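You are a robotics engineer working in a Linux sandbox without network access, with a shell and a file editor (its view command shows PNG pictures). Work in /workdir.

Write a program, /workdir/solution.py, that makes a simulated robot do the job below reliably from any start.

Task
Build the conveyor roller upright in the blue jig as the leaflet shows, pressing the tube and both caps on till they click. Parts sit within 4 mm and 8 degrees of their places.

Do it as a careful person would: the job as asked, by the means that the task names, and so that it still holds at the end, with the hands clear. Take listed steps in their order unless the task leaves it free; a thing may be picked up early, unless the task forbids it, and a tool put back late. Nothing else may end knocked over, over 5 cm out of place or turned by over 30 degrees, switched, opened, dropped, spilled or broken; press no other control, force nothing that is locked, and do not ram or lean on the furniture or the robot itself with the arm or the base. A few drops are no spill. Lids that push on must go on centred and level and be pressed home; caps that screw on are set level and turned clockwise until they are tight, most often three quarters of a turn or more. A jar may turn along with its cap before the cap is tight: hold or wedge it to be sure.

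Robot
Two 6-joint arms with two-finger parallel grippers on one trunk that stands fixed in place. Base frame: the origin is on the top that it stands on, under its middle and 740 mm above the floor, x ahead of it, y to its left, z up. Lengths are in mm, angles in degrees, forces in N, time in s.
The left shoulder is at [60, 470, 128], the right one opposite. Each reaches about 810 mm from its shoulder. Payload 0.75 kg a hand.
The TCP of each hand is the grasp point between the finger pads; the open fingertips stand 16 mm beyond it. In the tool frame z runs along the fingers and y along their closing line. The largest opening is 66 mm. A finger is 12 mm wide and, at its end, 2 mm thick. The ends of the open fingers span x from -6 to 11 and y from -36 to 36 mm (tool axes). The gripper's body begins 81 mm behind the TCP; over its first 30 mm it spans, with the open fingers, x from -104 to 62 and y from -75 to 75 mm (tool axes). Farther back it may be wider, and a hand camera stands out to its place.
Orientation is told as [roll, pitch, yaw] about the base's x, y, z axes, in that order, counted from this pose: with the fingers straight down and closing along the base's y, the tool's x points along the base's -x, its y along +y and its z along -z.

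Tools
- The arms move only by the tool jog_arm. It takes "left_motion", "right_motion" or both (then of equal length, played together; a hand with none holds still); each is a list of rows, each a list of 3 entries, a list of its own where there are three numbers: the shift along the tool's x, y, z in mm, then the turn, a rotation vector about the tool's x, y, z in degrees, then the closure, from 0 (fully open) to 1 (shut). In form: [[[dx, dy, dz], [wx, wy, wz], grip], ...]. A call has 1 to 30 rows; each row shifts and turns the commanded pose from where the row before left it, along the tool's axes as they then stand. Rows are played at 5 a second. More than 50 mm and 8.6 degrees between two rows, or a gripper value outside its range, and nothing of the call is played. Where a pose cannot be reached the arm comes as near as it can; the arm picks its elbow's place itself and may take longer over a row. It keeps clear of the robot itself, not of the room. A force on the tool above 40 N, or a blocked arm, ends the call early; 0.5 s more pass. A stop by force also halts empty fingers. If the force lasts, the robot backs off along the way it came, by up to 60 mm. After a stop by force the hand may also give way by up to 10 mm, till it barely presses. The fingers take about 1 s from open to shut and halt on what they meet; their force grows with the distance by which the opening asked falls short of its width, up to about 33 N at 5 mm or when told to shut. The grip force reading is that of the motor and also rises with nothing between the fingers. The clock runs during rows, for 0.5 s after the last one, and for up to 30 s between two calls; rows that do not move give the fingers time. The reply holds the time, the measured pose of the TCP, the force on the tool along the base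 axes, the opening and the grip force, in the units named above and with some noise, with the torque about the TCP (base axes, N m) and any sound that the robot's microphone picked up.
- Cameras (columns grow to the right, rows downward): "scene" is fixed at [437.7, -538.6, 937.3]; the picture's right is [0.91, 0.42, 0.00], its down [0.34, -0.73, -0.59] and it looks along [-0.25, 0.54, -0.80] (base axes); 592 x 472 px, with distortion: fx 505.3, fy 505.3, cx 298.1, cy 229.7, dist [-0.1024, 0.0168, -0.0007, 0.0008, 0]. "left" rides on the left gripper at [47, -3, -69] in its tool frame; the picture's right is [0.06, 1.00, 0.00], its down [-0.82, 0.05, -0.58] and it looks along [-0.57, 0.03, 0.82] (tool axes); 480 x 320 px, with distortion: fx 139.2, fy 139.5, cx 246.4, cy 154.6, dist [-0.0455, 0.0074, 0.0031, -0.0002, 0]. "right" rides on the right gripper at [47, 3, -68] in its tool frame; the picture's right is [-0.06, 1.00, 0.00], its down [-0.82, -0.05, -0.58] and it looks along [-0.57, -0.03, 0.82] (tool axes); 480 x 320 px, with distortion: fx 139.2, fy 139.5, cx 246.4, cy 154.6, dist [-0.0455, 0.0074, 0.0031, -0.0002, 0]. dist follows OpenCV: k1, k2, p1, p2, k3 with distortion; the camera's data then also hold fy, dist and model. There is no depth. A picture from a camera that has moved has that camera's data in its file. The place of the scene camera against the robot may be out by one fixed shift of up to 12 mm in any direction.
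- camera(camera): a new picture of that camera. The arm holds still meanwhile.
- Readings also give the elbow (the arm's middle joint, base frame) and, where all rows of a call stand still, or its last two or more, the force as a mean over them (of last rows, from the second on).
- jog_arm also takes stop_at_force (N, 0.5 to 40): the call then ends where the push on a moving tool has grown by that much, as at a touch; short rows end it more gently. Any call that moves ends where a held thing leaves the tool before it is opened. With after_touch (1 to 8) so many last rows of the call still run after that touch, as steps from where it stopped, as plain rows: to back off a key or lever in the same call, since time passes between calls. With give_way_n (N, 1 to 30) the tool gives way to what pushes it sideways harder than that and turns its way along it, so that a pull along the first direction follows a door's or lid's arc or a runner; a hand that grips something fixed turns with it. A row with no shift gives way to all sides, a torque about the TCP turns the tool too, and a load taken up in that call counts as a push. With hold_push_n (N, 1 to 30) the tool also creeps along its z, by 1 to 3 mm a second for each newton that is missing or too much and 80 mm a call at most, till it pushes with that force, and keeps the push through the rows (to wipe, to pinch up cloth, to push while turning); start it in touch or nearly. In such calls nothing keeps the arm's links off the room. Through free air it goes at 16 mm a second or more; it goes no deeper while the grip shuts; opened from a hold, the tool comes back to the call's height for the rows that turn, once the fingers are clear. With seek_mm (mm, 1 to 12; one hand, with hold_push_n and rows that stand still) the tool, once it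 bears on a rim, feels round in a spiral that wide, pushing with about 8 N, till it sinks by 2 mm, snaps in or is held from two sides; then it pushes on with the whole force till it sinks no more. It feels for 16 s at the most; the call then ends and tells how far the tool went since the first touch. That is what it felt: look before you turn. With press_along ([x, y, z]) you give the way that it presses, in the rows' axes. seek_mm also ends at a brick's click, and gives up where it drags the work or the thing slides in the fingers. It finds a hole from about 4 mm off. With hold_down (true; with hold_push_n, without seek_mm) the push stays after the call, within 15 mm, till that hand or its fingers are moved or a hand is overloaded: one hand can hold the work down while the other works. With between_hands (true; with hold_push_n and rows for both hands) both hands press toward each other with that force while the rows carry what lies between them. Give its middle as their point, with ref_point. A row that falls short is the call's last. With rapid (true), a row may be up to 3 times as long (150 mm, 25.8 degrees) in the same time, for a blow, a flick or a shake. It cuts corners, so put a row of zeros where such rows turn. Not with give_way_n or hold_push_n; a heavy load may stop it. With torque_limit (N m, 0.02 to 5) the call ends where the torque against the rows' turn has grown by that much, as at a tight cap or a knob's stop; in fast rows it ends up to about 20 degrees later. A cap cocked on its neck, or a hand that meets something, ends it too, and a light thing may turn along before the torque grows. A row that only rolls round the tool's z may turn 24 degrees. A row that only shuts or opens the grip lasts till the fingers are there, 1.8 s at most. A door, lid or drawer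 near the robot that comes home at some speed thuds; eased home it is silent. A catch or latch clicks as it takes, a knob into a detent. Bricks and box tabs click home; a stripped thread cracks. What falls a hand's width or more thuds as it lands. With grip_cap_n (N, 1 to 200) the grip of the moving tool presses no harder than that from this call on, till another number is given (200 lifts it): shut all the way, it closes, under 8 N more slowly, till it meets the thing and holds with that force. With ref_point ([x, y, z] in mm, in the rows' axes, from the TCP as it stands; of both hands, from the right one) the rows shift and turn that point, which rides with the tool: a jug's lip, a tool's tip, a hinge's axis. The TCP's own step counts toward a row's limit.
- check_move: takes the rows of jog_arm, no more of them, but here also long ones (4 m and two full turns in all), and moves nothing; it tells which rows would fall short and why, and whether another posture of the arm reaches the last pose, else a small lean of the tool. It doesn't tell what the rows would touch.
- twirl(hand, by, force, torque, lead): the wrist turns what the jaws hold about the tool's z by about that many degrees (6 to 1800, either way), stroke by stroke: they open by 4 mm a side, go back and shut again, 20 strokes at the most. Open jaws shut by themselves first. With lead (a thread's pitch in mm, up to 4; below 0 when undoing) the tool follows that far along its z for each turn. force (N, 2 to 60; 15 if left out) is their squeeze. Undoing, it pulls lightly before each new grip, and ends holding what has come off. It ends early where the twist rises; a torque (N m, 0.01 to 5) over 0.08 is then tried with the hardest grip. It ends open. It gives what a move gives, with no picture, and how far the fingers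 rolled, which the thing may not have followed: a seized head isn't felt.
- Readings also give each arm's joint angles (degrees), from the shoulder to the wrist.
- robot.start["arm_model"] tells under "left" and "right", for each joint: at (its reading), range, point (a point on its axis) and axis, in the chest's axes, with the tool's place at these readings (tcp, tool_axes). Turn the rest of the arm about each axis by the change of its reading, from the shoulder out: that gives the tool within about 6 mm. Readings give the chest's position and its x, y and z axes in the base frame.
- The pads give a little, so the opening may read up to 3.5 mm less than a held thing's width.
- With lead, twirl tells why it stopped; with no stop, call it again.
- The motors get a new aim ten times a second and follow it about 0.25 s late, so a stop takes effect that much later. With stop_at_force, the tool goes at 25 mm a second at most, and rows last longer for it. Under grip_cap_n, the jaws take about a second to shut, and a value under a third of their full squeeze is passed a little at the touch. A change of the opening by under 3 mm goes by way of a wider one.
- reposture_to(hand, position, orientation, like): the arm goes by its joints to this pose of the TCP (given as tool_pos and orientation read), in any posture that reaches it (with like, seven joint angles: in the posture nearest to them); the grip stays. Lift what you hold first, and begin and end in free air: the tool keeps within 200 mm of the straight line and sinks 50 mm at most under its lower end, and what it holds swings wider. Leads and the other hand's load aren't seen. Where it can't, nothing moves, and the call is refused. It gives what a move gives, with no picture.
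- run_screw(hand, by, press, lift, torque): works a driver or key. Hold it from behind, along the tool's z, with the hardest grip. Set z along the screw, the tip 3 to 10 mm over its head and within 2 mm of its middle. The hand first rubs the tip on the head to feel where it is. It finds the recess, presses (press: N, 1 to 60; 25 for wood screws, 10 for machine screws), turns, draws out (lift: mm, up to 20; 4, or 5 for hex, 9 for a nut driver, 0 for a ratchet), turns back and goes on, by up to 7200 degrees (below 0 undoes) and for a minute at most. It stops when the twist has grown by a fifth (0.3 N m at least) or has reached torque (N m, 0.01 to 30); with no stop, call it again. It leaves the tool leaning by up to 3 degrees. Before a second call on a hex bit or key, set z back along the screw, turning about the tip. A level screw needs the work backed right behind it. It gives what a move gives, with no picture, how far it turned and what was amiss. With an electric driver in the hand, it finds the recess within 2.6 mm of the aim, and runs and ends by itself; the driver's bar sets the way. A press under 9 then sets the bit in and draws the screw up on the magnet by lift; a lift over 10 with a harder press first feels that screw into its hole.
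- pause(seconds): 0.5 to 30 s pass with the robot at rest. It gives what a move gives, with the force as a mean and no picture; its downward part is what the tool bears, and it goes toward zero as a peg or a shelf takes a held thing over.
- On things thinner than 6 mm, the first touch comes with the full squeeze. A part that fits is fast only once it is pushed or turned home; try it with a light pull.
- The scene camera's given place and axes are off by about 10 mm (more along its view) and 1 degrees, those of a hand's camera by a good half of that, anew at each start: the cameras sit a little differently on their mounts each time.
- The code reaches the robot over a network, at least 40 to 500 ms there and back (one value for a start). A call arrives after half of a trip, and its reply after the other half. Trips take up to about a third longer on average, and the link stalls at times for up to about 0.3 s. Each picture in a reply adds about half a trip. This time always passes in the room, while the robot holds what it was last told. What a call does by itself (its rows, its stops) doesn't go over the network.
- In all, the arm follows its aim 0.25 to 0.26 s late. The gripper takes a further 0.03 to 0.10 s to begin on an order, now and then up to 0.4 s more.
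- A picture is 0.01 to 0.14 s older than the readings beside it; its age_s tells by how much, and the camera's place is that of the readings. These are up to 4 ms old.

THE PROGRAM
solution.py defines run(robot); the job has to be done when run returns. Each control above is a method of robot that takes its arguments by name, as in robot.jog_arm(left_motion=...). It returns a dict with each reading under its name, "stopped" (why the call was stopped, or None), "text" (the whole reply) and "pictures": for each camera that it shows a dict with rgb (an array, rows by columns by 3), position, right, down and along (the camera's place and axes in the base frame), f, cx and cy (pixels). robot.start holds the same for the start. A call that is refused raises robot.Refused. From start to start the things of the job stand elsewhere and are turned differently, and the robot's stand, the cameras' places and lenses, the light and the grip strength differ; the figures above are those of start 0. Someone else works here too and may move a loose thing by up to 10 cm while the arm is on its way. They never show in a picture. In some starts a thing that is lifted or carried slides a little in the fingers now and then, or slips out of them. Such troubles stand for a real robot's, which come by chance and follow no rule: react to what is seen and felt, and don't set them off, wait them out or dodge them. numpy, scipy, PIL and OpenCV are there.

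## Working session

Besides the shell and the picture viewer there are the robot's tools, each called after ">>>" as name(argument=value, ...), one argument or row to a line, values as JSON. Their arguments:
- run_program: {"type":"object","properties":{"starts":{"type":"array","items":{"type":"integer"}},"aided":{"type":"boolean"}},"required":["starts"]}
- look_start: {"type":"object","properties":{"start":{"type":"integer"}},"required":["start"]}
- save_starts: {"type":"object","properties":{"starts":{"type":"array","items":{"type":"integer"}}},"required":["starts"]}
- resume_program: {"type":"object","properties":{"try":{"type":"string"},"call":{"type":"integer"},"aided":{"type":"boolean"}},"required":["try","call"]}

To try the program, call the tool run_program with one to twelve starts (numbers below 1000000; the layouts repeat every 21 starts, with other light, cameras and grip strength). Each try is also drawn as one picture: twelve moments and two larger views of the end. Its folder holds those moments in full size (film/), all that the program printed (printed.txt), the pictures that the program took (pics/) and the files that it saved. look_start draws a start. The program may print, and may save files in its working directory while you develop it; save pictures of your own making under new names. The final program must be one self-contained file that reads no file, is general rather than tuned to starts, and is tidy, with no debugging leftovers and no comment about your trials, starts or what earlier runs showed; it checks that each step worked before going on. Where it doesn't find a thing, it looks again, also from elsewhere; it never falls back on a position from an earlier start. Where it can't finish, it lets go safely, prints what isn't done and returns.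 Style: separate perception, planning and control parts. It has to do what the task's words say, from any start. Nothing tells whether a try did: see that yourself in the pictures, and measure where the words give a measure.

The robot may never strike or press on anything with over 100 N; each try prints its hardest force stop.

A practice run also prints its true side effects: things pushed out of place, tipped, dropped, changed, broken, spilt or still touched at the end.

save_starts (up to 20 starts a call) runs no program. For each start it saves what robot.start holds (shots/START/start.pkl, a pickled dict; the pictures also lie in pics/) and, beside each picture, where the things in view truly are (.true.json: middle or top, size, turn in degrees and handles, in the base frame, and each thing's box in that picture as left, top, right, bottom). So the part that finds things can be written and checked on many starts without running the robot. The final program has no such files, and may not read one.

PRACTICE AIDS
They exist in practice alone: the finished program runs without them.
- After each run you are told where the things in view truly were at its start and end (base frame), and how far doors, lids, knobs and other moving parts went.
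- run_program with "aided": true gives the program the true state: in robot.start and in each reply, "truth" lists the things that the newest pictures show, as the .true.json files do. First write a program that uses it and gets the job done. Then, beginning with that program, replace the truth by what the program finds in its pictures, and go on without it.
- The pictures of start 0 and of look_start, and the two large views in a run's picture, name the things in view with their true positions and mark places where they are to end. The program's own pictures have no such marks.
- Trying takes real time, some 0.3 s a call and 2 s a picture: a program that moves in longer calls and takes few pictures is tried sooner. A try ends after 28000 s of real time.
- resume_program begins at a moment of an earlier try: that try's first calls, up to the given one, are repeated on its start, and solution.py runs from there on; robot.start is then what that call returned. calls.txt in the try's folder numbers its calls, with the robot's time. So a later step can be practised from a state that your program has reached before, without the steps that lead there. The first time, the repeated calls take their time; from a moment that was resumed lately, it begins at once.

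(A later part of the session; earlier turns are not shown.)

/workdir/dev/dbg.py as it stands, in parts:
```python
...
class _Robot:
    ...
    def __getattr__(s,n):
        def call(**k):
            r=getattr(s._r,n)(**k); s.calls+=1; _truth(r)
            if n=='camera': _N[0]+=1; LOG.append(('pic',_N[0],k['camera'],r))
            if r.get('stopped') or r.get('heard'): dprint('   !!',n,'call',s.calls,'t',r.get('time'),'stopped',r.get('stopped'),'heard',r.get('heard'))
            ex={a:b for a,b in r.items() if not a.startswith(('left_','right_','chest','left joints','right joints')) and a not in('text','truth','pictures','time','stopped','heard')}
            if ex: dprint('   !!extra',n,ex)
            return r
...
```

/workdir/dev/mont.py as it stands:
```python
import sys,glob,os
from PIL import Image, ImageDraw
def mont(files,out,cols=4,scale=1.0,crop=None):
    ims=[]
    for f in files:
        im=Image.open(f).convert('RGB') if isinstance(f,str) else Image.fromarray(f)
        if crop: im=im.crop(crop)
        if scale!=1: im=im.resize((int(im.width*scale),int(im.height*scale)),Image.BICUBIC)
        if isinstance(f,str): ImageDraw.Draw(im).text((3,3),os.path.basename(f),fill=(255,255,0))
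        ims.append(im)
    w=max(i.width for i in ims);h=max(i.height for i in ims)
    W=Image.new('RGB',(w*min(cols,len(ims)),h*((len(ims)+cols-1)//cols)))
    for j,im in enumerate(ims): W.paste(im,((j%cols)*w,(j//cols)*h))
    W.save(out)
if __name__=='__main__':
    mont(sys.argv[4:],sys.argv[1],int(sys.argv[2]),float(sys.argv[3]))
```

```bash
cd /workdir/runs; sed -i "s/'stopped','heard')}/'stopped','heard','taken')}/" ../dev/dbg.py; grep -v "extra camera" 011_start1/debug.txt | grep -v "^      " | cut -c1-330 | head -62; grep -v "extra camera" 011_start0/debug.txt | sed -n 20,135p | cut -c1-300
```

```text
   grip 66.0 -> 66.0 0.1
   grip 66.0 -> 66.0 0.0
mount [ 38.4   2.3 -58.5] [ 0.  -0.4  0.2] [1.]
mount [ 45.9   9.  -62.2] [-0.2 -0.2 -0.3] [0.9]
survey jig [229.9 200.8   0. ] leaflet (array([390., -30.,   0.]), -133) skews [array([ 0.8,  1.9, -0.8]), array([ 1. , -0.7, -4.2])]
    pulley [236.  331.7   0. ] ([244.0, 333.0, 23.0], 0)
    tube [81.7 78.5  0. ] ([89.0, 80.0, 50.0], 0)
    yellow cap [174.6 -24.7   0. ] ([182.0, -23.0, 14.0], 0)
    red cap [398.3 276.    0. ] ([404.0, 279.0, 10.0], 0)
    spindle [479.2 375.4   6. ] ([488.0, 375.0, 104.0], 0)
== fetch spindle left real 41 truth ([488.0, 375.0, 104.0], 0)
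  plan ('left', 0.0, array([482.1, 374.7, 156. , -15. ,   0. ]), None, 0) pose [479.2 375.4   6. ] [0. 0. 1.]
   grip 34 -> 34.0 0.2
  pic8 target True d [2.8 0.9 0.4] yaw 4.3 dskew [ 0.1 -0.7  0.1] own [-0.2  0.3 -0. ] sup [78 81] [ 84 122] sd [2.  1.9 1.8 1.4 0.4 0.4 1. ] skew [ 0.9  1.2 -0.7] base [486.4 371.7   0.4]
 - grasp None
  pic9 target True d [ 0.6  0.5 -0.5] yaw 0.1 dskew [-0.  -0.2 -0. ] own [-0.  -0.1 -0. ] sup [72 84] [ 84 122] sd [1.5 1.4 0.9 1.2 0.4 0.4 1. ] skew [ 0.9  1.  -0.8] base [487.  372.2  -0.1]
  pic10 target True d [-0.8  0.8  0.9] yaw 0.1 dskew [-0.   0.1  0. ] own [0.  0.1 0. ] sup [65 71] [ 83 117] sd [0.8 0.8 0.3 1.1 0.3 0.3 1.1] skew [ 0.8  1.1 -0.8] base [486.2 373.    0.8]
   grip 0 -> 11.2 32.6
  pic11 load True (array([ 1.1, -0.1, -0.4,  0.1, -0. ,  0. ]), 70, 124) H [  4.4  -1.2 149.1] slant 0.2 truth ([488.0, 375.0, 147.0], 0)
== deliver spindle left real 80 truth ([488.0, 375.0, 147.0], 0)
 - line_up ([234.0, 204.0, 158.0], 1)
  pic12 load True (array([-0.5,  0.3,  0.1, -0.4, -0.3,  0. ]), 71, 124) H [  3.3   0.1 149.3] slant -0.0 truth ([234.0, 204.0, 157.0], 1)
  pic12 target True d [-0.1 -2.  -2.4] yaw 4.3 dskew [0.2 1.5 0.1] own [] sup [82] [139] sd [1.6 1.6 1.  1.  0.5 0.5 1. ] skew [ 1.   2.6 -0.6] base [229.8 198.8  -2.4]
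  pic13 load True (array([-1.1, -0.2,  0.1,  0.2, -0.9, -0. ]), 84, 121) H [ -0.1  -0.5 149.3] slant -0.9 truth ([233.0, 201.0, 147.0], 2)
  pic13 target True d [ 0.  -0.   0.4] yaw 0.1 dskew [ 0.1  0.  -0. ] own [] sup [76] [146] sd [1.1 1.1 0.7 1.  0.4 0.3 1. ] skew [ 1.2  2.6 -0.7] base [229.9 198.7  -2. ]
 - thread ([233.0, 201.0, 147.0], 2)
  pic14 load True (array([ 0.3, -0. ,  0. ,  0. ,  0.3,  0. ]), 77, 122) H [  1.   -0.6 149.4] slant -0.6 truth ([233.0, 203.0, 143.0], 1)
  pic14 target True d [-0.3 -0.2  0.3] yaw 0.1 dskew [ 0.1  0.  -0.1] own [] sup [82] [141] sd [0.9 0.9 0.6 1.  0.3 0.3 1. ] skew [ 1.2  2.6 -0.7] base [229.5 198.6  -1.7]
 - push_home ([234.0, 202.0, 129.0], 2)
 - let_go ([235.0, 200.0, 110.0], 2)
   grip 34 -> 34.2 0.1
== inspect spindle left real 116 truth ([237.0, 202.0, 110.0], 0)
  pic15 target True d [ 0.3 -0.  -0.2] yaw -0.1 dskew [-0.3 -0.2 -0. ] own [0.2 1.1 0.5] sup [81 82] [149 123] sd [1.  1.  0.8 1.  0.3 0.3 1. ] skew [ 1.   2.4 -0.7] base [229.8 198.6  -2. ]
== fetch pulley left real 118 truth ([244.0, 333.0, 23.0], 0)
  plan ('left', 7.2, array([236.4, 331.3,  51. , -45. ,  15. ]), None, 0) pose [236.  331.7   0. ] [0. 0. 1.]
   grip 66.0 -> 66.0 0.1
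  pic16 target True d [0.1 0.7 1.7] yaw -0.0 dskew [ 0.  -0.1 -0. ] own [] sup [79] [203] sd [0.5 0.5 0.4 6.  0.4 0.3 1. ] skew [ 1.   2.2 -0.7] base [240.1 330.7   1.7]
 - grasp None
  pic17 target True d [ 1.1 -0.3  0.2] yaw 0.0 dskew [-0.1 -0.3 -0. ] own [] sup [82] [198] sd [0.1 0.2 0.2 6.  0.4 0.2 1. ] skew [ 0.9  2.  -0.7] base [241.2 330.4   1.9]
  pic18 target True d [ 0.4 -0.1  0.1] yaw -0.0 dskew [-0.1 -0.1  0. ] own [] sup [81] [191] sd [0.1 0.1 0.1 6.  0.3 0.1 1. ] skew [ 0.8  1.9 -0.7] base [241.6 330.3   2. ]
   grip 0 -> 41.8 32.9
  pic19 load True (array([ 0.5,  0. ,  0. , -0.2, -0.1,  0. ]), 82, 182) H [11.7  0.1 48.9] slant 14.5 truth ([241.0, 333.0, 67.0], 0)
== deliver pulley left real 141 truth ([241.0, 333.0, 67.0], 0)
 - line_up ([253.0, 167.0, 247.0], 1)
  pic20 load True (array([-0.1, -0. ,  0.2, -0. ,  0.1,  0. ]), 80, 182) H [11.7  0.1 49.1] slant 14.6 truth ([253.0, 167.0, 246.0], 1)
  pic20 target True d [ 3.7 -1.6  0.5] yaw 1.0 dskew [-0.3 -0.7 -0. ] own [-0.2  0.3  0. ] sup [88 70] [ 76 120] sd [1.7 1.8 0.9 1.2 0.5 0.4 1. ] skew [ 0.6  1.2 -0.7] base [233.6 197.1  -1.5]
  pic21 load True (array([ 0. ,  0. , -0.2, -0. , -0. ,  0. ]), 77, 181) H [11.7  0.1 48.9] slant 14.6 truth ([256.0, 167.0, 235.0], 1)
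  pic21 target True d [ 0.2 -0.8  0.2] yaw 0.0 dskew [ 0.1 -0.2 -0.1] own [-0.2 -0.1  0. ] sup [85 78] [ 76 120] sd [1.4 1.6 0.7 1.1 0.4 0.4 1. ] skew [ 0.6  1.  -0.8] base [233.9 196.3  -1.3]
 - thread ([256.0, 167.0, 235.0], 1)
  pic22 load True (array([-0. , -0. ,  0.1, -0. ,  0.1,  0. ]), 79, 182) H [11.8  0.1 49. ] slant 14.7 truth ([237.0, 202.0, 234.0], 2)
  pic22 target True d [-0.  -0.3 -0.2] yaw 0.1 dskew [0.  0.2 0.1] own [-0.   0.1  0. ] sup [87 57] [132  38] sd [1.2 1.4 0.8 0.9 0.3 0.3 0.8] skew [ 0.7  1.2 -0.7] base [233.8 196.   -1.4]
 - push_home ([237.0, 200.0, 220.0], 1)
 - let_go ([237.0, 202.0, 112.0], 1)
   grip 66.0 -> 65.8 0.1
== inspect pulley left real 201 truth ([237.0, 202.0, 65.0], 0)
  pic23 target True d [-0.6  0.4  1. ] yaw 0.3 dskew [-0.   0.1 -0.2] own [ 0.3  0.1  0.1 -1.   0.1 -0.8] sup [66 79 75] [ 68 100 184] sd [1.  1.1 0.6 0.8 0.3 0.3 0.8] skew [ 0.7  1.3 -0.9] base [233.3 196.4  -0.5]
== fetch tube left real 203 truth ([89.0, 80.0, 50.0], 0)
  plan ('left', 0.0, array([ 81.7,  75.5,  89. , -90. ,   0. ]), None, 0) pose [81.7 78.5  0. ] [0. 0. 1.]
   grip 66.0 -> 65.8 0.1
  pic24 target True d [-0.2  6.7 -0.8] yaw 0.0 dskew [ 0.1  5.3 -0. ] own [] sup [99] [137] sd [0.5 0.3 0.4 6.  0.3 0.2 1. ] skew [ 0.8  6.6 -0.9] base [82.3 81.6 -0.8]
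 - grasp None
  pic25 target True d [-0.6 -1.6  4.2] yaw 0.0 dskew [ 0.3 -0.5 -0.1] own [] sup [52] [145] sd [0.2 0.2 0.3 6.  0.3 0.2 1.1] skew [ 1.1  6.1 -1. ] base [81.8 80.1  3.4]
  plan ('right', 0.0, array([  23.5, -255.3,  156. ,  105. ,    0. ]), None, 0) pose [  24.3 -258.2    6. ] [0. 0. 1.]
      follow t40.9 c18 p [345.8 470.8 331.4] err [-4.2  0.8  1.4] [-0.  -0.6  0.1] F [7.3 0.4 6.3] w 66.1
   grip 34 -> 33.9 0.2
      follow t43.4 c20 p [ 347.7 -469.5  329.6] err [-2.3 -0.9  1.3] [-0.1 -0.2 -0.2] F [6.7 0.5 3.8] w 33.9
      follow t48.3 c21 p [  24.6 -255.9  275.2] err [ 1.1 -0.6 -0.8] [-0.2 -0.7 -0.3] F [-0.1  6.   3.7] w 33.9
  pic8 target True d [-5.1 -0.3  0.8] yaw -0.4 dskew [ 0.2  0.2 -0. ] own [ 0.1 -0.4 -0. ] sup [62 71] [ 85 122] sd [2.  2.  2.  1.3 0.5 0.4 1. ] skew [ 0.9 -0.3 -3.5] base [  19.8 -262.     0.8]
 - grasp None
      grasp t50.6 c23 p [  17.  -259.5  226.9] err [-1.1 -0.1  0.1] [-0.1 -0.1  0.1] F [0.  5.1 3.2] w 33.9
  pic9 target True d [ 0.3 -1.1  0.5] yaw 0.1 dskew [ 0.3  0.2 -0. ] own [-0.2 -0.  -0. ] sup [58 80] [ 84 123] sd [1.5 1.5 0.9 1.1 0.4 0.4 1. ] skew [ 1.2 -0.1 -3.6] base [  20.1 -263.     1.2]
      settle t52.0 c25 p [  17.6 -260.8  226.8] err [-0.7 -0.7 -0.4] [0.2 0.  0.2] F [-2.5  4.8  3. ] w 33.9
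      lower t52.9 c26 p [  18.  -259.5  216.4] err [-0.3  0.6 -1.7] [-0.3  0.   0.1] F [-0.1 -0.4  2.8] w 33.9
      lower t53.8 c27 p [  18.1 -259.6  209.4] err [-0.2  0.5 -0. ] [-0.2  0.1  0.1] F [-0.3  6.   2.4] w 33.9
      lower t54.7 c28 p [  18.1 -260.7  201.1] err [-0.2 -0.6  0.4] [ 0.  -0.   0.1] F [-1.2  5.1  2.5] w 33.9
      lower t55.6 c29 p [  18.3 -260.4  191.9] err [-0.  -0.3 -0.1] [ 0.  -0.  -0.1] F [ 0.5 -0.4  3.6] w 33.9
      lower t56.5 c30 p [  18.9 -260.8  182.6] err [ 0.6 -0.7 -0.7] [ 0.  -0.  -0.2] F [-1.1  0.1  3. ] w 33.9
      lower t57.5 c31 p [  18.4 -260.9  174.2] err [ 0.1 -0.8 -0.4] [-0.1 -0.  -0. ] F [0.4 1.  2.8] w 33.9
      lower t58.4 c32 p [  18.5 -260.4  165.5] err [ 0.2 -0.3 -0.4] [-0.1 -0.   0.1] F [-0.5  0.   4.1] w 33.9
      lower t59.3 c33 p [  18.9 -259.7  157. ] err [ 0.6  0.4 -0.2] [-0.1 -0.  -0. ] F [-0.9  0.1  4.1] w 33.9
  pic10 target True d [ 0.1 -0.1  0.6] yaw -0.1 dskew [-0.1  0.1 -0. ] own [-0.1 -0.  -0. ] sup [53 59] [ 86 118] sd [0.9 1.  0.3 1.1 0.4 0.4 1.1] skew [ 1.1  0.  -3.6] base [  20.2 -263.1    1.8]
      relax t60.7 c35 p [  20.3 -259.2  156.1] err [ 1.4  0.5 -0.9] [-0.   0.1 -0. ] F [-0.1 -0.7 -2.3] w 33.9
   grip 0 -> 11.2 33.3
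      fetch t63.1 c37 p [  19.9 -258.8  161.7] err [0.  0.4 0.3] [-0.   0.1 -0. ] F [-1.4  1.3 -6.7] w 11.2 foot [  21.3 -262.3   13.4]
      fetch t64.0 c38 p [  20.4 -259.7  166.4] err [ 0.5 -0.5  0. ] [ 0.2  0.2 -0. ] F [-0.3  1.5 -5.3] w 11.2 foot [  21.5 -262.8   18.1]
      fetch t65.0 c39 p [  20.4 -259.2  171.7] err [0.5 0.  0.3] [0.  0.  0.1] F [ 1.3 -3.5 -5.4] w 11.2 foot [  22.1 -262.7   23.4]
      fetch t65.9 c40 p [  20.  -259.   176.7] err [0.1 0.2 0.3] [-0.1 -0.   0.1] F [-0.6  1.1 -4.5] w 11.2 foot [  21.7 -262.7   28.4]
      fetch t66.8 c41 p [  20.1 -258.9  182. ] err [0.2 0.3 0.6] [0.1 0.  0.1] F [ 0.5  2.6 -6.1] w 11.2 foot [  21.7 -262.1   33.7]
      fetch t67.7 c42 p [  20.  -258.6  186. ] err [ 0.1  0.6 -0.4] [0.1 0.  0.1] F [ 0.   1.9 -6.6] w 11.2 foot [  21.6 -261.8   37.7]
      fetch t68.8 c43 p [  20.2 -258.8  201.6] err [0.3 0.4 0.2] [0.1 0.  0.2] F [ 0.3  1.1 -5.3] w 11.2 foot [  21.8 -262.    53.3]
  pic11 load True (array([-0.4, -0.1,  0.1, -1.1, -0.3, -0. ]), 82, 124) H [  2.3   1.2 148.4] slant -0.3 truth ([22.0, -259.0, 149.0], 1)
== deliver spindle right real 64 truth ([22.0, -259.0, 149.0], 1)
      follow t71.9 c45 p [  17.8 -259.1  300. ] err [-2.4 -0.3  0. ] [-0.1 -0.2  0.3] F [-0.3  1.4 -5.2] w 11.2 foot [  12.6 -236.6  153.4]
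      follow t76.9 c46 p [ 76.5  30.7 294.3] err [ 1.6  0.9 -5.7] [-0.8 -0.1  0.6] F [ -1.6 -11.4  -8. ] w 11.2 foot [ 76.   52.3 147.5]
      follow t79.0 c47 p [ 77.1  44.  210.5] err [ 1.8  0.7 -1.9] [-0.3  0.   0. ] F [ -0.4 -13.   -5.9] w 11.2 foot [75.8 40.2 62.1]
 - line_up ([77.0, 43.0, 157.0], 1)
  pic12 load True (array([-0.2, -0.1,  0.2,  0.1,  0.2, -0. ]), 75, 124) H [  2.7   0.8 148.6] slant -0.1 truth ([77.0, 43.0, 157.0], 1)
  pic12 target True d [-2.6 -5.9  1.5] yaw -0.2 dskew [-1.   0.9 -0. ] own [] sup [76] [130] sd [1.5 1.5 1.  1.1 0.5 0.5 1. ] skew [ 0.1  1.  -3.6] base [72.8 34.4  1.5]
      line_up t80.5 c49 p [ 73.9  39.4 196.4] err [ 1.2  2.2 -6.7] [-0.7  0.2 -0.4] F [ 0.1 13.8  2.4] w 11.2 foot [73.5 34.8 47.9]
  pic13 load True (array([ 0. ,  0.1, -0.1,  0. , -0.1, -0. ]), 79, 124) H [  2.5   0.8 148.5] slant -0.1 truth ([76.0, 39.0, 143.0], 1)
  pic13 target True d [-0.4  0.2 -0.3] yaw -0.1 dskew [-0.  0.  0.] own [] sup [77] [130] sd [1.  1.1 0.8 1.  0.3 0.4 1. ] skew [ 0.1  1.  -3.6] base [72.4 34.6  1.2]
 - thread ([76.0, 39.0, 143.0], 1)
      thread t82.0 c51 p [ 72.8  37.1 201.5] err [ 0.5 -0.3 -0.2] [ 0.2 -0.1 -0.2] F [ 0.6 14.5  2.1] w 11.2 foot [73.1 34.9 53. ]
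  pic14 load True (array([ 0.1, -0. ,  0. ,  0. ,  0.1,  0. ]), 77, 124) H [  2.9   0.7 148.6] slant -0.0 truth ([74.0, 38.0, 148.0], 2)
  pic14 target True d [-0.1  0.  -0.2] yaw -0.1 dskew [-0. -0. -0.] own [] sup [78] [133] sd [0.9 1.  0.7 1.  0.3 0.3 1. ] skew [ 0.   1.  -3.6] base [72.3 34.6  1. ]
      settle t83.5 c53 p [ 72.   38.2 201.1] err [-0.2  0.7  1.5] [ 0.4 -0.1  0. ] F [ 0.4 -0.9  1.1] w 11.2 foot [72.4 36.4 52.5]
      settle t84.5 c54 p [ 72.3  36.8 196.9] err [ 0.1 -0.7 -2.7] [-0.6 -0.   0. ] F [ -0.6 -12.   -5.9] w 11.2 foot [72.5 32.4 48.4]
      settle t85.5 c55 p [ 72.6  37.4 202.4] err [ 0.4 -0.1  2.8] [ 0.3 -0.2  0. ] F [ 0.2 12.4  2. ] w 11.2 foot [73.2 35.3 53.8]
      settle t86.4 c56 p [ 72.   37.2 201.1] err [-0.2 -0.3  1.5] [0.2 0.  0. ] F [-0.1  0.4  1.6] w 11.2 foot [72.1 34.9 52.5]
      settle t87.3 c57 p [ 71.9  38.9 199.3] err [-0.3  1.4 -0.3] [-0.2  0.1  0. ] F [  0.  -11.8  -6.4] w 11.2 foot [71.9 35.5 50.7]
      settle t88.2 c58 p [ 72.6  38.2 195.8] err [ 0.4  0.7 -3.8] [-0.5 -0.1 -0.1] F [ 0.7 14.   2.2] w 11.2 foot [73.1 34.  47.3]
      lower t89.1 c59 p [ 72.4  37.7 193.1] err [ 0.2  0.2 -0.6] [ 0. -0.  0.] F [ 0.8 14.1  1.7] w 11.2 foot [72.7 34.8 44.5]
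      lower t90.3 c60 p [ 72.4  37.4 189.8] err [ 0.2 -0.1 -1.8] [ 0.1 -0.1  0. ] F [ 0.5  7.7 -2. ] w 11.2 foot [72.7 34.8 41.2]
      lower t91.2 c61 p [ 72.3  37.5 189.3] err [0.1 0.  1.6] [0.1 0.  0. ] F [-0.5  0.3 -1.8] w 11.2 foot [72.4 34.9 40.7]
      lower t92.1 c62 p [ 72.   37.5 187.2] err [-0.2  0.   1.6] [ 0. -0.  0.] F [0.4 7.8 2.3] w 11.2 foot [72.3 34.6 38.6]
 - push_home ([74.0, 38.0, 134.0], 2)
      lower t93.0 c63 p [ 71.9  37.1 176.6] err [-0.1 -0.4 -0.8] [0. 0. 0.] F [ 0.1 15.   1.3] w 11.2 foot [72.2 34.2 28. ]
      lower t94.0 c64 p [ 71.6  37.5 165.4] err [-0.4  0.  -2.2] [0.  0.  0.1] F [-0.5  8.3  1.9] w 11.2 foot [71.9 34.6 16.8]
      push_home t94.9 c65 p [ 71.8  37.4 162.9] err [-0.2 -0.1 -0.5] [ 0.2 -0.   0.1] F [-0.5 10.1  6.3] w 11.2 foot [72.1 35.1 14.3]
      push_home t95.8 c66 p [ 71.8  37.2 162.9] err [-0.2 -0.3  1.5] [ 0.2 -0.   0.1] F [-0.7 -6.7  0.7] w 11.2 foot [72.1 34.9 14.3]
      push_home t96.8 c67 p [ 71.8  38.6 162.6] err [-0.2  1.1  3.2] [0.6 0.1 0.1] F [ 0.6  4.8 10.1] w 11.2 foot [71.9 37.3 14. ]
 - let_go ([73.0, 39.0, 110.0], 1)
      relax t97.8 c68 p [ 71.8  38.7 162.6] err [0.  0.1 0. ] [ 0.1 -0.  -0. ] F [ 0.2 10.1  5.3] w 11.2 foot [72.  37.7 14. ]
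   grip 34 -> 34.3 0.1
      rise t101.0 c70 p [ 71.7  37.4 247.7] err [-0.1 -1.4  0.7] [ 0.4 -0.  -0.2] F [  0.3 -11.8  -4.9] w 34.3
== inspect spindle right real 101 truth ([75.0, 40.0, 110.0], 0)
  pic15 target True d [ 0.2  0.1 -0.4] yaw 0.1 dskew [ 0.1 -0.3  0. ] own [-0.6  0.8  0.4] sup [81 81] [147 122] sd [0.9 1.  0.8 1.  0.2 0.3 1. ] skew [ 0.1  0.6 -3.6] base [72.6 34.7  0.6]
== fetch pulley right real 101 truth ([198.0, -257.0, 23.0], 0)
  plan ('right', 7.3, array([ 195.2, -254.1,   51. ,   60. ,   15. ]), None, 0) pose [ 194.9 -254.6    0. ] [0. 0. 1.]
   grip 66.0 -> 66.1 0.1
      follow t106.7 c74 p [ 69.4 -40.8 247.4] err [-0.3 -0.7  6. ] [ 0.5  0.5 -0.2] F [ 0.  10.4  3.9] w 66.1
      follow t111.6 c75 p [ 192.3 -254.8  135.3] err [-2.9 -0.7  5.3] [ 1.2 -0.1 -0. ] F [2.2 4.8 0.8] w 66.1
      follow t112.5 c76 p [ 195.3 -255.7  124.3] err [ 0.1 -1.6 -1.7] [ 0.1  0.1 -0.5] F [-1.1 -0.9  3. ] w 66.1
  pic16 target True d [1.2 0.7 0.5] yaw -0.0 dskew [ 0.9 -0.4 -0.1] own [] sup [78] [197] sd [0.6 0.5 0.4 6.  0.5 0.3 1. ] skew [ 1.1  0.3 -3.7] base [ 196.2 -259.3    0.5]
 - grasp None
      grasp t115.0 c78 p [ 197.9 -259.1   72.6] err [ 1.4 -0.3 -0.4] [-0.2  0.   0.3] F [0.3 0.7 2.8] w 66.1
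  pic17 target True d [0.6 0.5 0.3] yaw 0.0 dskew [-0.1 -0.  -0. ] own [] sup [75] [197] sd [0.2 0.2 0.2 6.  0.4 0.2 1. ] skew [ 1.   0.2 -3.8] base [ 196.8 -258.8    0.8]
      lower t116.3 c80 p [ 198.8 -258.5   64.8] err [ 1.7 -0.1 -0.9] [-0.1  0.2  0.3] F [-0.1 -0.4  3.7] w 66.1
      lower t117.3 c81 p [ 197.4 -258.1   57.9] err [ 0.3  0.3 -0.8] [-0.1  0.1  0.4] F [0.1 0.5 3.5] w 66.1
      lower t118.2 c82 p [ 196.1 -257.8   52.3] err [-1.   0.6  0.5] [-0.2  0.2 -0.1] F [0.6 0.4 3.7] w 66.1
  pic18 target True d [ 0.3 -0.  -0.2] yaw 0.0 dskew [-0.1 -0.   0. ] own [] sup [71] [193] sd [0.1 0.1 0.1 6.  0.3 0.2 1. ] skew [ 0.9  0.2 -3.7] base [ 197.1 -258.9    0.6]
      settle t119.5 c84 p [ 198.3 -259.    51.8] err [ 0.9 -0.6  0.2] [-0.  -0.2  0.1] F [1.2 3.3 1.7] w 66.1
      settle t120.4 c85 p [ 196.3 -257.9   51.3] err [-1.1  0.5 -0.3] [ 0.1 -0.1  0.1] F [ 1.  -1.5  0.4] w 66.1
      settle t121.4 c86 p [ 197.9 -257.3   52.8] err [0.5 1.1 1.2] [0.3 0.1 0.1] F [-1.2 -0.6 -2.8] w 66.1
      settle t122.4 c87 p [ 197.2 -258.3   52.1] err [-0.2  0.1  0.5] [-0.2 -0.  -0.3] F [2.8 1.4 1.1] w 66.1
      relax t123.4 c88 p [ 196.7 -259.1   51.6] err [-0.5 -0.8 -0.5] [-0.2  0.1 -0.3] F [ 0.6  0.2 -1.8] w 66.1
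   grip 0 -> 42.3 32.7
      fetch t125.9 c90 p [ 197.4 -258.7   59.7] err [ 0.8  0.1 -0.1] [ 0.   0.  -0.4] F [ 2.1  1.7 -6. ] w 42.3 foot [ 197.6 -258.4    8.7]
      fetch t127.5 c91 p [ 196.1 -259.1   96. ] err [-0.5 -0.3 -0.8] [-0.   0.1  0. ] F [ 1.   0.7 -5.2] w 42.3 foot [ 196.2 -258.8   45. ]
  pic19 load True (array([ 0.1,  0. , -0. ,  0.3,  0. , -0.1]), 71, 183) H [12.7 -0.1 49.5] slant 14.7 truth ([198.0, -257.0, 68.0], 0)
== deliver pulley right real 124 truth ([198.0, -257.0, 68.0], 0)
PRINT Trying again: the pulley can't be put on as it is held.
      relax t128.8 c93 p [ 196.1 -258.4   97.1] err [0.  0.7 1.1] [ 0.1 -0.2 -0. ] F [1.7 0.5 1.5] w 42.3 foot [ 196.5 -258.2   46. ]
      rise t129.9 c94 p [ 196.3 -258.2  136.9] err [ 0.2  0.2 -0.2] [0.1 0.2 0.1] F [ 0.7  1.5 -4.6] w 42.3 foot [ 196.5 -257.9   85.8]
== deliver pulley right real 126 truth ([199.0, -257.0, 108.0], 0)
PRINT Trying again: the pulley can't be put on as it is held.
      relax t130.8 c95 p [ 195.9 -257.7  137.5] err [-0.4  0.5  0.6] [-0.  -0.  -0.1] F [1.5 0.8 1.1] w 42.3 foot [ 196.1 -257.4   86.4]
      rise t132.0 c96 p [ 194.7 -258.5  176. ] err [-1.2 -0.8 -1.5] [0.  0.2 0.2] F [ 1.4  1.2 -4.8] w 42.3 foot [ 194.7 -258.2  124.9]
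== deliver pulley right real 128 truth ([197.0, -257.0, 147.0], 0)
PRINT Trying again: the pulley can't be put on as it is held.
      relax t132.9 c97 p [ 194.4 -258.7  175.7] err [-0.3 -0.2 -0.3] [0. 0. 0.] F [2.9 1.9 2.6] w 42.3 foot [ 194.4 -258.4  124.6]
      rise t134.0 c98 p [ 193.1 -259.2  214.8] err [-1.3 -0.5 -0.9] [-0.1  0.1  0.2] F [ 0.6  1.6 -4. ] w 42.3 foot [ 193.1 -258.9  163.7]
== deliver pulley right real 131 truth ([196.0, -258.0, 186.0], 0)
PRINT Trying again: the pulley can't be put on as it is held.
      relax t134.9 c99 p [ 192.4 -259.1  215.3] err [-0.7  0.1  0.5] [0. 0. 0.] F [3.4 2.1 2.9] w 42.3 foot [ 192.4 -258.8  164.2]
      rise t136.1 c100 p [ 191.6 -258.6  254. ] err [-0.8  0.5 -1.3] [ 0.1 -0.1  0.1] F [-2. -3. -5.] w 42.3 foot [ 191.6 -258.3  202.9]
== deliver pulley right real 133 truth ([194.0, -257.0, 225.0], 0)
PRINT Trying again: the pulley can't be put on as it is held.
      relax t137.0 c101 p [ 190.8 -257.9  253.7] err [-0.8  0.7 -0.3] [ 0.  -0.   0.1] F [3.2 2.2 3.1] w 42.3 foot [ 190.8 -257.6  202.6]
      rise t138.1 c102 p [ 188.4 -258.   292.9] err [-2.4 -0.1 -0.8] [ 0.2 -0.   0. ] F [-2.1 -3.2 -5.1] w 42.3 foot [ 188.5 -257.5  241.8]
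== deliver pulley right real 135 truth ([191.0, -257.0, 264.0], 0)
PRINT Trying again: the pulley can't be put on as it is held.
      relax t139.0 c103 p [ 186.9 -257.2  293.7] err [-1.5  0.8  0.8] [0. 0. 0.] F [2.2 1.9 3.1] w 42.3 foot [ 187.  -256.7  242.6]
      rise t140.2 c104 p [ 186.5 -256.8  332.4] err [-0.4  0.4 -1.3] [ 0.2 -0.1 -0. ] F [-2.  -3.6 -5.3] w 42.3 foot [ 186.7 -256.1  281.3]
== deliver pulley right real 137 truth ([189.0, -255.0, 303.0], 0)
PRINT Trying again: the pulley can't be put on as it is held.
      relax t141.1 c105 p [ 185.6 -256.3  332.9] err [-0.9  0.5  0.5] [-0.1  0.1  0. ] F [2.1 1.3 1.8] w 42.3 foot [ 185.7 -255.7  281.8]
      rise t142.2 c106 p [ 185.5 -256.5  371.6] err [-0.1 -0.2 -1.3] [ 0.1 -0.2  0.1] F [-2.3 -3.2 -6.2] w 42.3 foot [ 185.8 -255.8  320.5]
```

```bash
cd /workdir/runs; grep -v "extra camera" 011_start1/debug.txt | grep -v "^      " | cut -c1-330 | sed -n 61,74p;  grep -v "extra camera" 011_start1/debug.txt | sed -n '/deliver pulley/,/inspect pulley/p' | cut -c1-200; cd 011_start1; python ../../dev/mont.py /tmp/m.png 4 0.7 ov_024_T.jpg ov_025_T.jpg ov_026_T.jpg ov_027_L.jpg ov_028_T.jpg ov_020_T.jpg ov_022_T.jpg ov_023_T.jpg
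```

```text
 - grasp None
  pic25 target True d [-0.6 -1.6  4.2] yaw 0.0 dskew [ 0.3 -0.5 -0.1] own [] sup [52] [145] sd [0.2 0.2 0.3 6.  0.3 0.2 1.1] skew [ 1.1  6.1 -1. ] base [81.8 80.1  3.4]
  pic26 target True d [ 0.6 -1.6  0.4] yaw 0.0 dskew [ 0.1 -0.1 -0.1] own [] sup [49] [144] sd [0.1 0.1 0.1 6.  0.2 0.2 1.1] skew [ 1.2  6.  -1.2] base [82.4 78.4  3.8]
   grip 0 -> 49.4 32.9
  pic27 load True (array([-2.2,  0. ,  0.9,  0.6,  3.8, -0. ]), 92, 146) H [ 6.4 -0.9 89.3] slant 3.8 truth ([88.0, 80.0, 95.0], 0)
== deliver tube left real 233 truth ([88.0, 80.0, 95.0], 0)
 - line_up ([258.0, 161.0, 274.0], 4)
  pic28 load True (array([-0.1,  0. ,  0.1,  0.1,  0.1, -0. ]), 87, 146) H [ 6.4 -1.  89.3] slant 3.9 truth ([258.0, 161.0, 274.0], 4)
  pic28 target False d [-3.2  2.3 -2.4] yaw 0.8 dskew [0.9 0.2 0.1] own [-0.  -0.5 -0.  -0.1 -0.   0. ] sup [42 42 16] [ 61  99 136] sd [2.  2.  1.9 1.3 0.4 0.4 1. ] skew [ 1.2  6.  -1.2] base [233.9 196.3  -1.3]
PRINT Trying again: the camera doesn't show what was expected.
== deliver tube left real 249 truth ([258.0, 161.0, 314.0], 4)
 - line_up ([257.0, 163.0, 276.0], 5)
  pic29 load True (array([ 0.,  0., -0.,  0., -0., -0.]), 85, 146) H [ 6.4 -1.  89.3] slant 3.9 truth ([257.0, 163.0, 275.0], 5)
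  pic29 target False d [-5.9  3.4 -3.3] yaw 0.3 dskew [1.2 1.1 0.1] own [-0.  -1.  -0.  -0.4  0.   0. ] sup [40 49 18] [ 60  99 134] sd [2.  2.  1.8 1.4 0.4 0.4 1. ] skew [ 1.2  6.  -1.2] base [233.9 196.3  -1.3]
== deliver pulley left real 141 truth ([241.0, 333.0, 67.0], 0)
      follow t148.4 c93 p [240.5 330.3 300.1] err [ 1.  -1.1  0.1] [-0.2  0.  -0.1] F [-2.3  2.5 -6.9] w 41.8 foot [241.4 329.4 249.9]
      follow t151.5 c94 p [249.5 167.1 298.7] err [ 0.6  1.3 -1.3] [ 0.1  0.2 -0.1] F [-3.   6.3 -4.9] w 41.8 foot [249.9 166.4 248.5]
      follow t152.8 c95 p [249.6 164.4 276.8] err [ 0.7 -1.4 -0.4] [ 0.2  0.  -0.1] F [ 4.  -7.5  3.7] w 41.8 foot [250.1 163.8 226.6]
 - line_up ([253.0, 167.0, 247.0], 1)
  pic20 load True (array([-0.1, -0. ,  0.2, -0. ,  0.1,  0. ]), 80, 182) H [11.7  0.1 49.1] slant 14.6 truth ([253.0, 167.0, 246.0], 1)
  pic20 target True d [ 3.7 -1.6  0.5] yaw 1.0 dskew [-0.3 -0.7 -0. ] own [-0.2  0.3  0. ] sup [88 70] [ 76 120] sd [1.7 1.8 0.9 1.2 0.5 0.4 1. ] skew [ 0.6  1.2 -0.7] base [233.6 197.1  -1.5]
      line_up t154.6 c97 p [253.4 165.  265.1] err [-0.3  0.  -1.8] [ 0.1 -0.   0.1] F [-0.6 -1.1  3.2] w 41.8 foot [253.9 164.2 214.7]
  pic21 load True (array([ 0. ,  0. , -0.2, -0. , -0. ,  0. ]), 77, 181) H [11.7  0.1 48.9] slant 14.6 truth ([256.0, 167.0, 235.0], 1)
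  pic21 target True d [ 0.2 -0.8  0.2] yaw 0.0 dskew [ 0.1 -0.2 -0.1] own [-0.2 -0.1  0. ] sup [85 78] [ 76 120] sd [1.4 1.6 0.7 1.1 0.4 0.4 1. ] skew [ 0.6  1.  -0.8] base [233.9 196.3  -1.3]
 - thread ([256.0, 167.0, 235.0], 1)
      thread t157.0 c99 p [234.3 199.5 269.2] err [0.2 0.9 3.1] [-0.4 -0.5  0.2] F [ 3.6 -4.8  3.9] w 41.8 foot [235.2 198.3 218.9]
      settle t158.0 c100 p [234.5 199.  264.5] err [ 0.4  0.4 -1.6] [ 0.5  0.2 -0.2] F [-1.6  3.3 -2.4] w 41.8 foot [234.8 198.6 214.2]
  pic22 load True (array([-0. , -0. ,  0.1, -0. ,  0.1,  0. ]), 79, 182) H [11.8  0.1 49. ] slant 14.7 truth ([237.0, 202.0, 234.0], 2)
  pic22 target True d [-0.  -0.3 -0.2] yaw 0.1 dskew [0.  0.2 0.1] own [-0.   0.1  0. ] sup [87 57] [132  38] sd [1.2 1.4 0.8 0.9 0.3 0.3 0.8] skew [ 0.7  1.2 -0.7] base [233.8 196.   -1.4]
      settle t159.8 c102 p [234.2 197.9 265. ] err [-0.1 -0.5  1. ] [-0.1  0.3  0.2] F [ 4.2 -5.6  3.1] w 41.8 foot [234.5 196.9 214.6]
      settle t160.9 c103 p [233.9 197.9 265. ] err [-0.4 -0.5  1. ] [-0.1 -0.1 -0.2] F [ 4.9 -5.3  4.3] w 41.8 foot [234.5 196.9 214.6]
      settle t162.1 c104 p [234.  198.8 263.1] err [-0.3  0.4 -0.9] [0.1 0.  0. ] F [ 2.6 -4.6  2.6] w 41.8 foot [234.5 197.9 212.7]
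      settle t163.3 c105 p [234.8 199.  267.1] err [0.5 0.6 3.1] [-0.1 -0.2  0.1] F [-2.2  4.3 -5.8] w 41.8 foot [235.4 198.  216.7]
      settle t164.4 c106 p [233.7 197.6 263.8] err [-0.6 -0.8 -0.2] [-0.1 -0.1 -0.1] F [ 1.6 -1.   2.6] w 41.8 foot [234.3 196.6 213.4]
      settle t165.4 c107 p [233.7 199.6 263.2] err [-0.6  1.2 -0.8] [0.3 0.1 0. ] F [-1.7  2.3 -5.1] w 41.8 foot [234.1 199.  212.8]
      lower t166.6 c108 p [234.5 197.6 260. ] err [ 0.2 -0.8  0.4] [-0.2 -0.1  0. ] F [ 1.3 -2.9  2.7] w 41.8 foot [235.1 196.5 209.6]
      lower t167.8 c109 p [235.  198.6 255.1] err [ 0.7  0.2 -0.9] [-0. -0.  0.] F [ 2.3 -4.1  3.3] w 41.8 foot [235.5 197.7 204.7]
      lower t168.9 c110 p [234.4 198.2 252.2] err [ 0.1 -0.2 -0.4] [0.1 0.  0. ] F [ 3.  -3.8  3.3] w 41.8 foot [234.9 197.3 201.8]
      lower t170.0 c111 p [234.4 198.  249.6] err [ 0.1 -0.4 -0.4] [-0. -0.  0.] F [ 2.7 -5.6  3.7] w 41.8 foot [234.9 197.1 199.2]
 - push_home ([237.0, 200.0, 220.0], 1)
      lower t171.1 c112 p [234.9 198.1 239.9] err [0.5 0.1 0.2] [-0.1 -0.  -0. ] F [ 2.2 -3.7  3.3] w 41.8 foot [235.5 197.1 189.5]
      lower t172.2 c113 p [234.5 198.6 229.8] err [0.1 0.6 0. ] [0. 0. 0.] F [ 2.7 -3.7  3.5] w 41.8 foot [235.  197.7 179.4]
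      lower t173.2 c114 p [234.1 198.6 220. ] err [-0.3  0.6  0.2] [-0.1  0.2  0. ] F [-0.6 -2.2  3.3] w 41.8 foot [234.5 197.6 169.6]
      lower t174.3 c115 p [234.9 199.5 212.1] err [0.5 1.5 2.2] [ 0.  -0.2  0.1] F [ 1.1 -0.4  3. ] w 41.8 foot [235.6 198.6 161.7]
      lower t175.3 c116 p [233.4 198.7 201.9] err [-1.   0.7  1.9] [-0.2  0.2  0. ] F [ 0.  -1.3  2.1] w 41.8 foot [233.7 197.6 151.5]
      lower t176.4 c117 p [234.3 199.1 191.3] err [-0.1  1.1  1.2] [-0.1 -0.  -0. ] F [ 1.9 -0.7  3. ] w 41.8 foot [234.9 198.1 140.9]
      lower t177.6 c118 p [234.  199.1 182.1] err [-0.4  1.1  2. ] [-0.1 -0.  -0. ] F [0.4 0.2 3.1] w 41.8 foot [234.6 198.1 131.7]
      lower t178.6 c119 p [233.8 199.3 172.4] err [-0.6  1.3  2.2] [-0.1 -0.  -0. ] F [0.2 0.3 2.5] w 41.8 foot [234.4 198.3 122. ]
      lower t179.6 c120 p [233.7 199.5 161.9] err [-0.7  1.5  1.6] [-0.1 -0.  -0. ] F [ 1.1 -1.2  3.8] w 41.8 foot [234.3 198.5 111.5]
      lower t180.8 c121 p [233.6 199.6 152.3] err [-0.8  1.6  1.9] [-0.1 -0.  -0. ] F [ 0.7 -0.7  3. ] w 41.8 foot [234.2 198.6 101.9]
      lower t181.9 c122 p [234.1 199.1 142.2] err [-0.3  1.1  1.8] [-0.1 -0.  -0. ] F [1.1 0.1 3.7] w 41.8 foot [234.7 198.1  91.8]
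 - let_go ([237.0, 202.0, 112.0], 1)
      relax t183.0 c123 p [234.  199.5 141.3] err [-0.1  0.4 -0.9] [0.1 0.  0. ] F [ 0.7 -3.  -2.2] w 41.8 foot [234.5 198.6  90.9]
   grip 66.0 -> 65.8 0.1
      rise t187.1 c125 p [233.3 201.1 246.3] err [-0.1  1.1 -0.7] [-0.1  0.  -0.1] F [-1.2  1.7 -4.3] w 65.8
== inspect pulley left real 201 truth ([237.0, 202.0, 65.0], 0)
```

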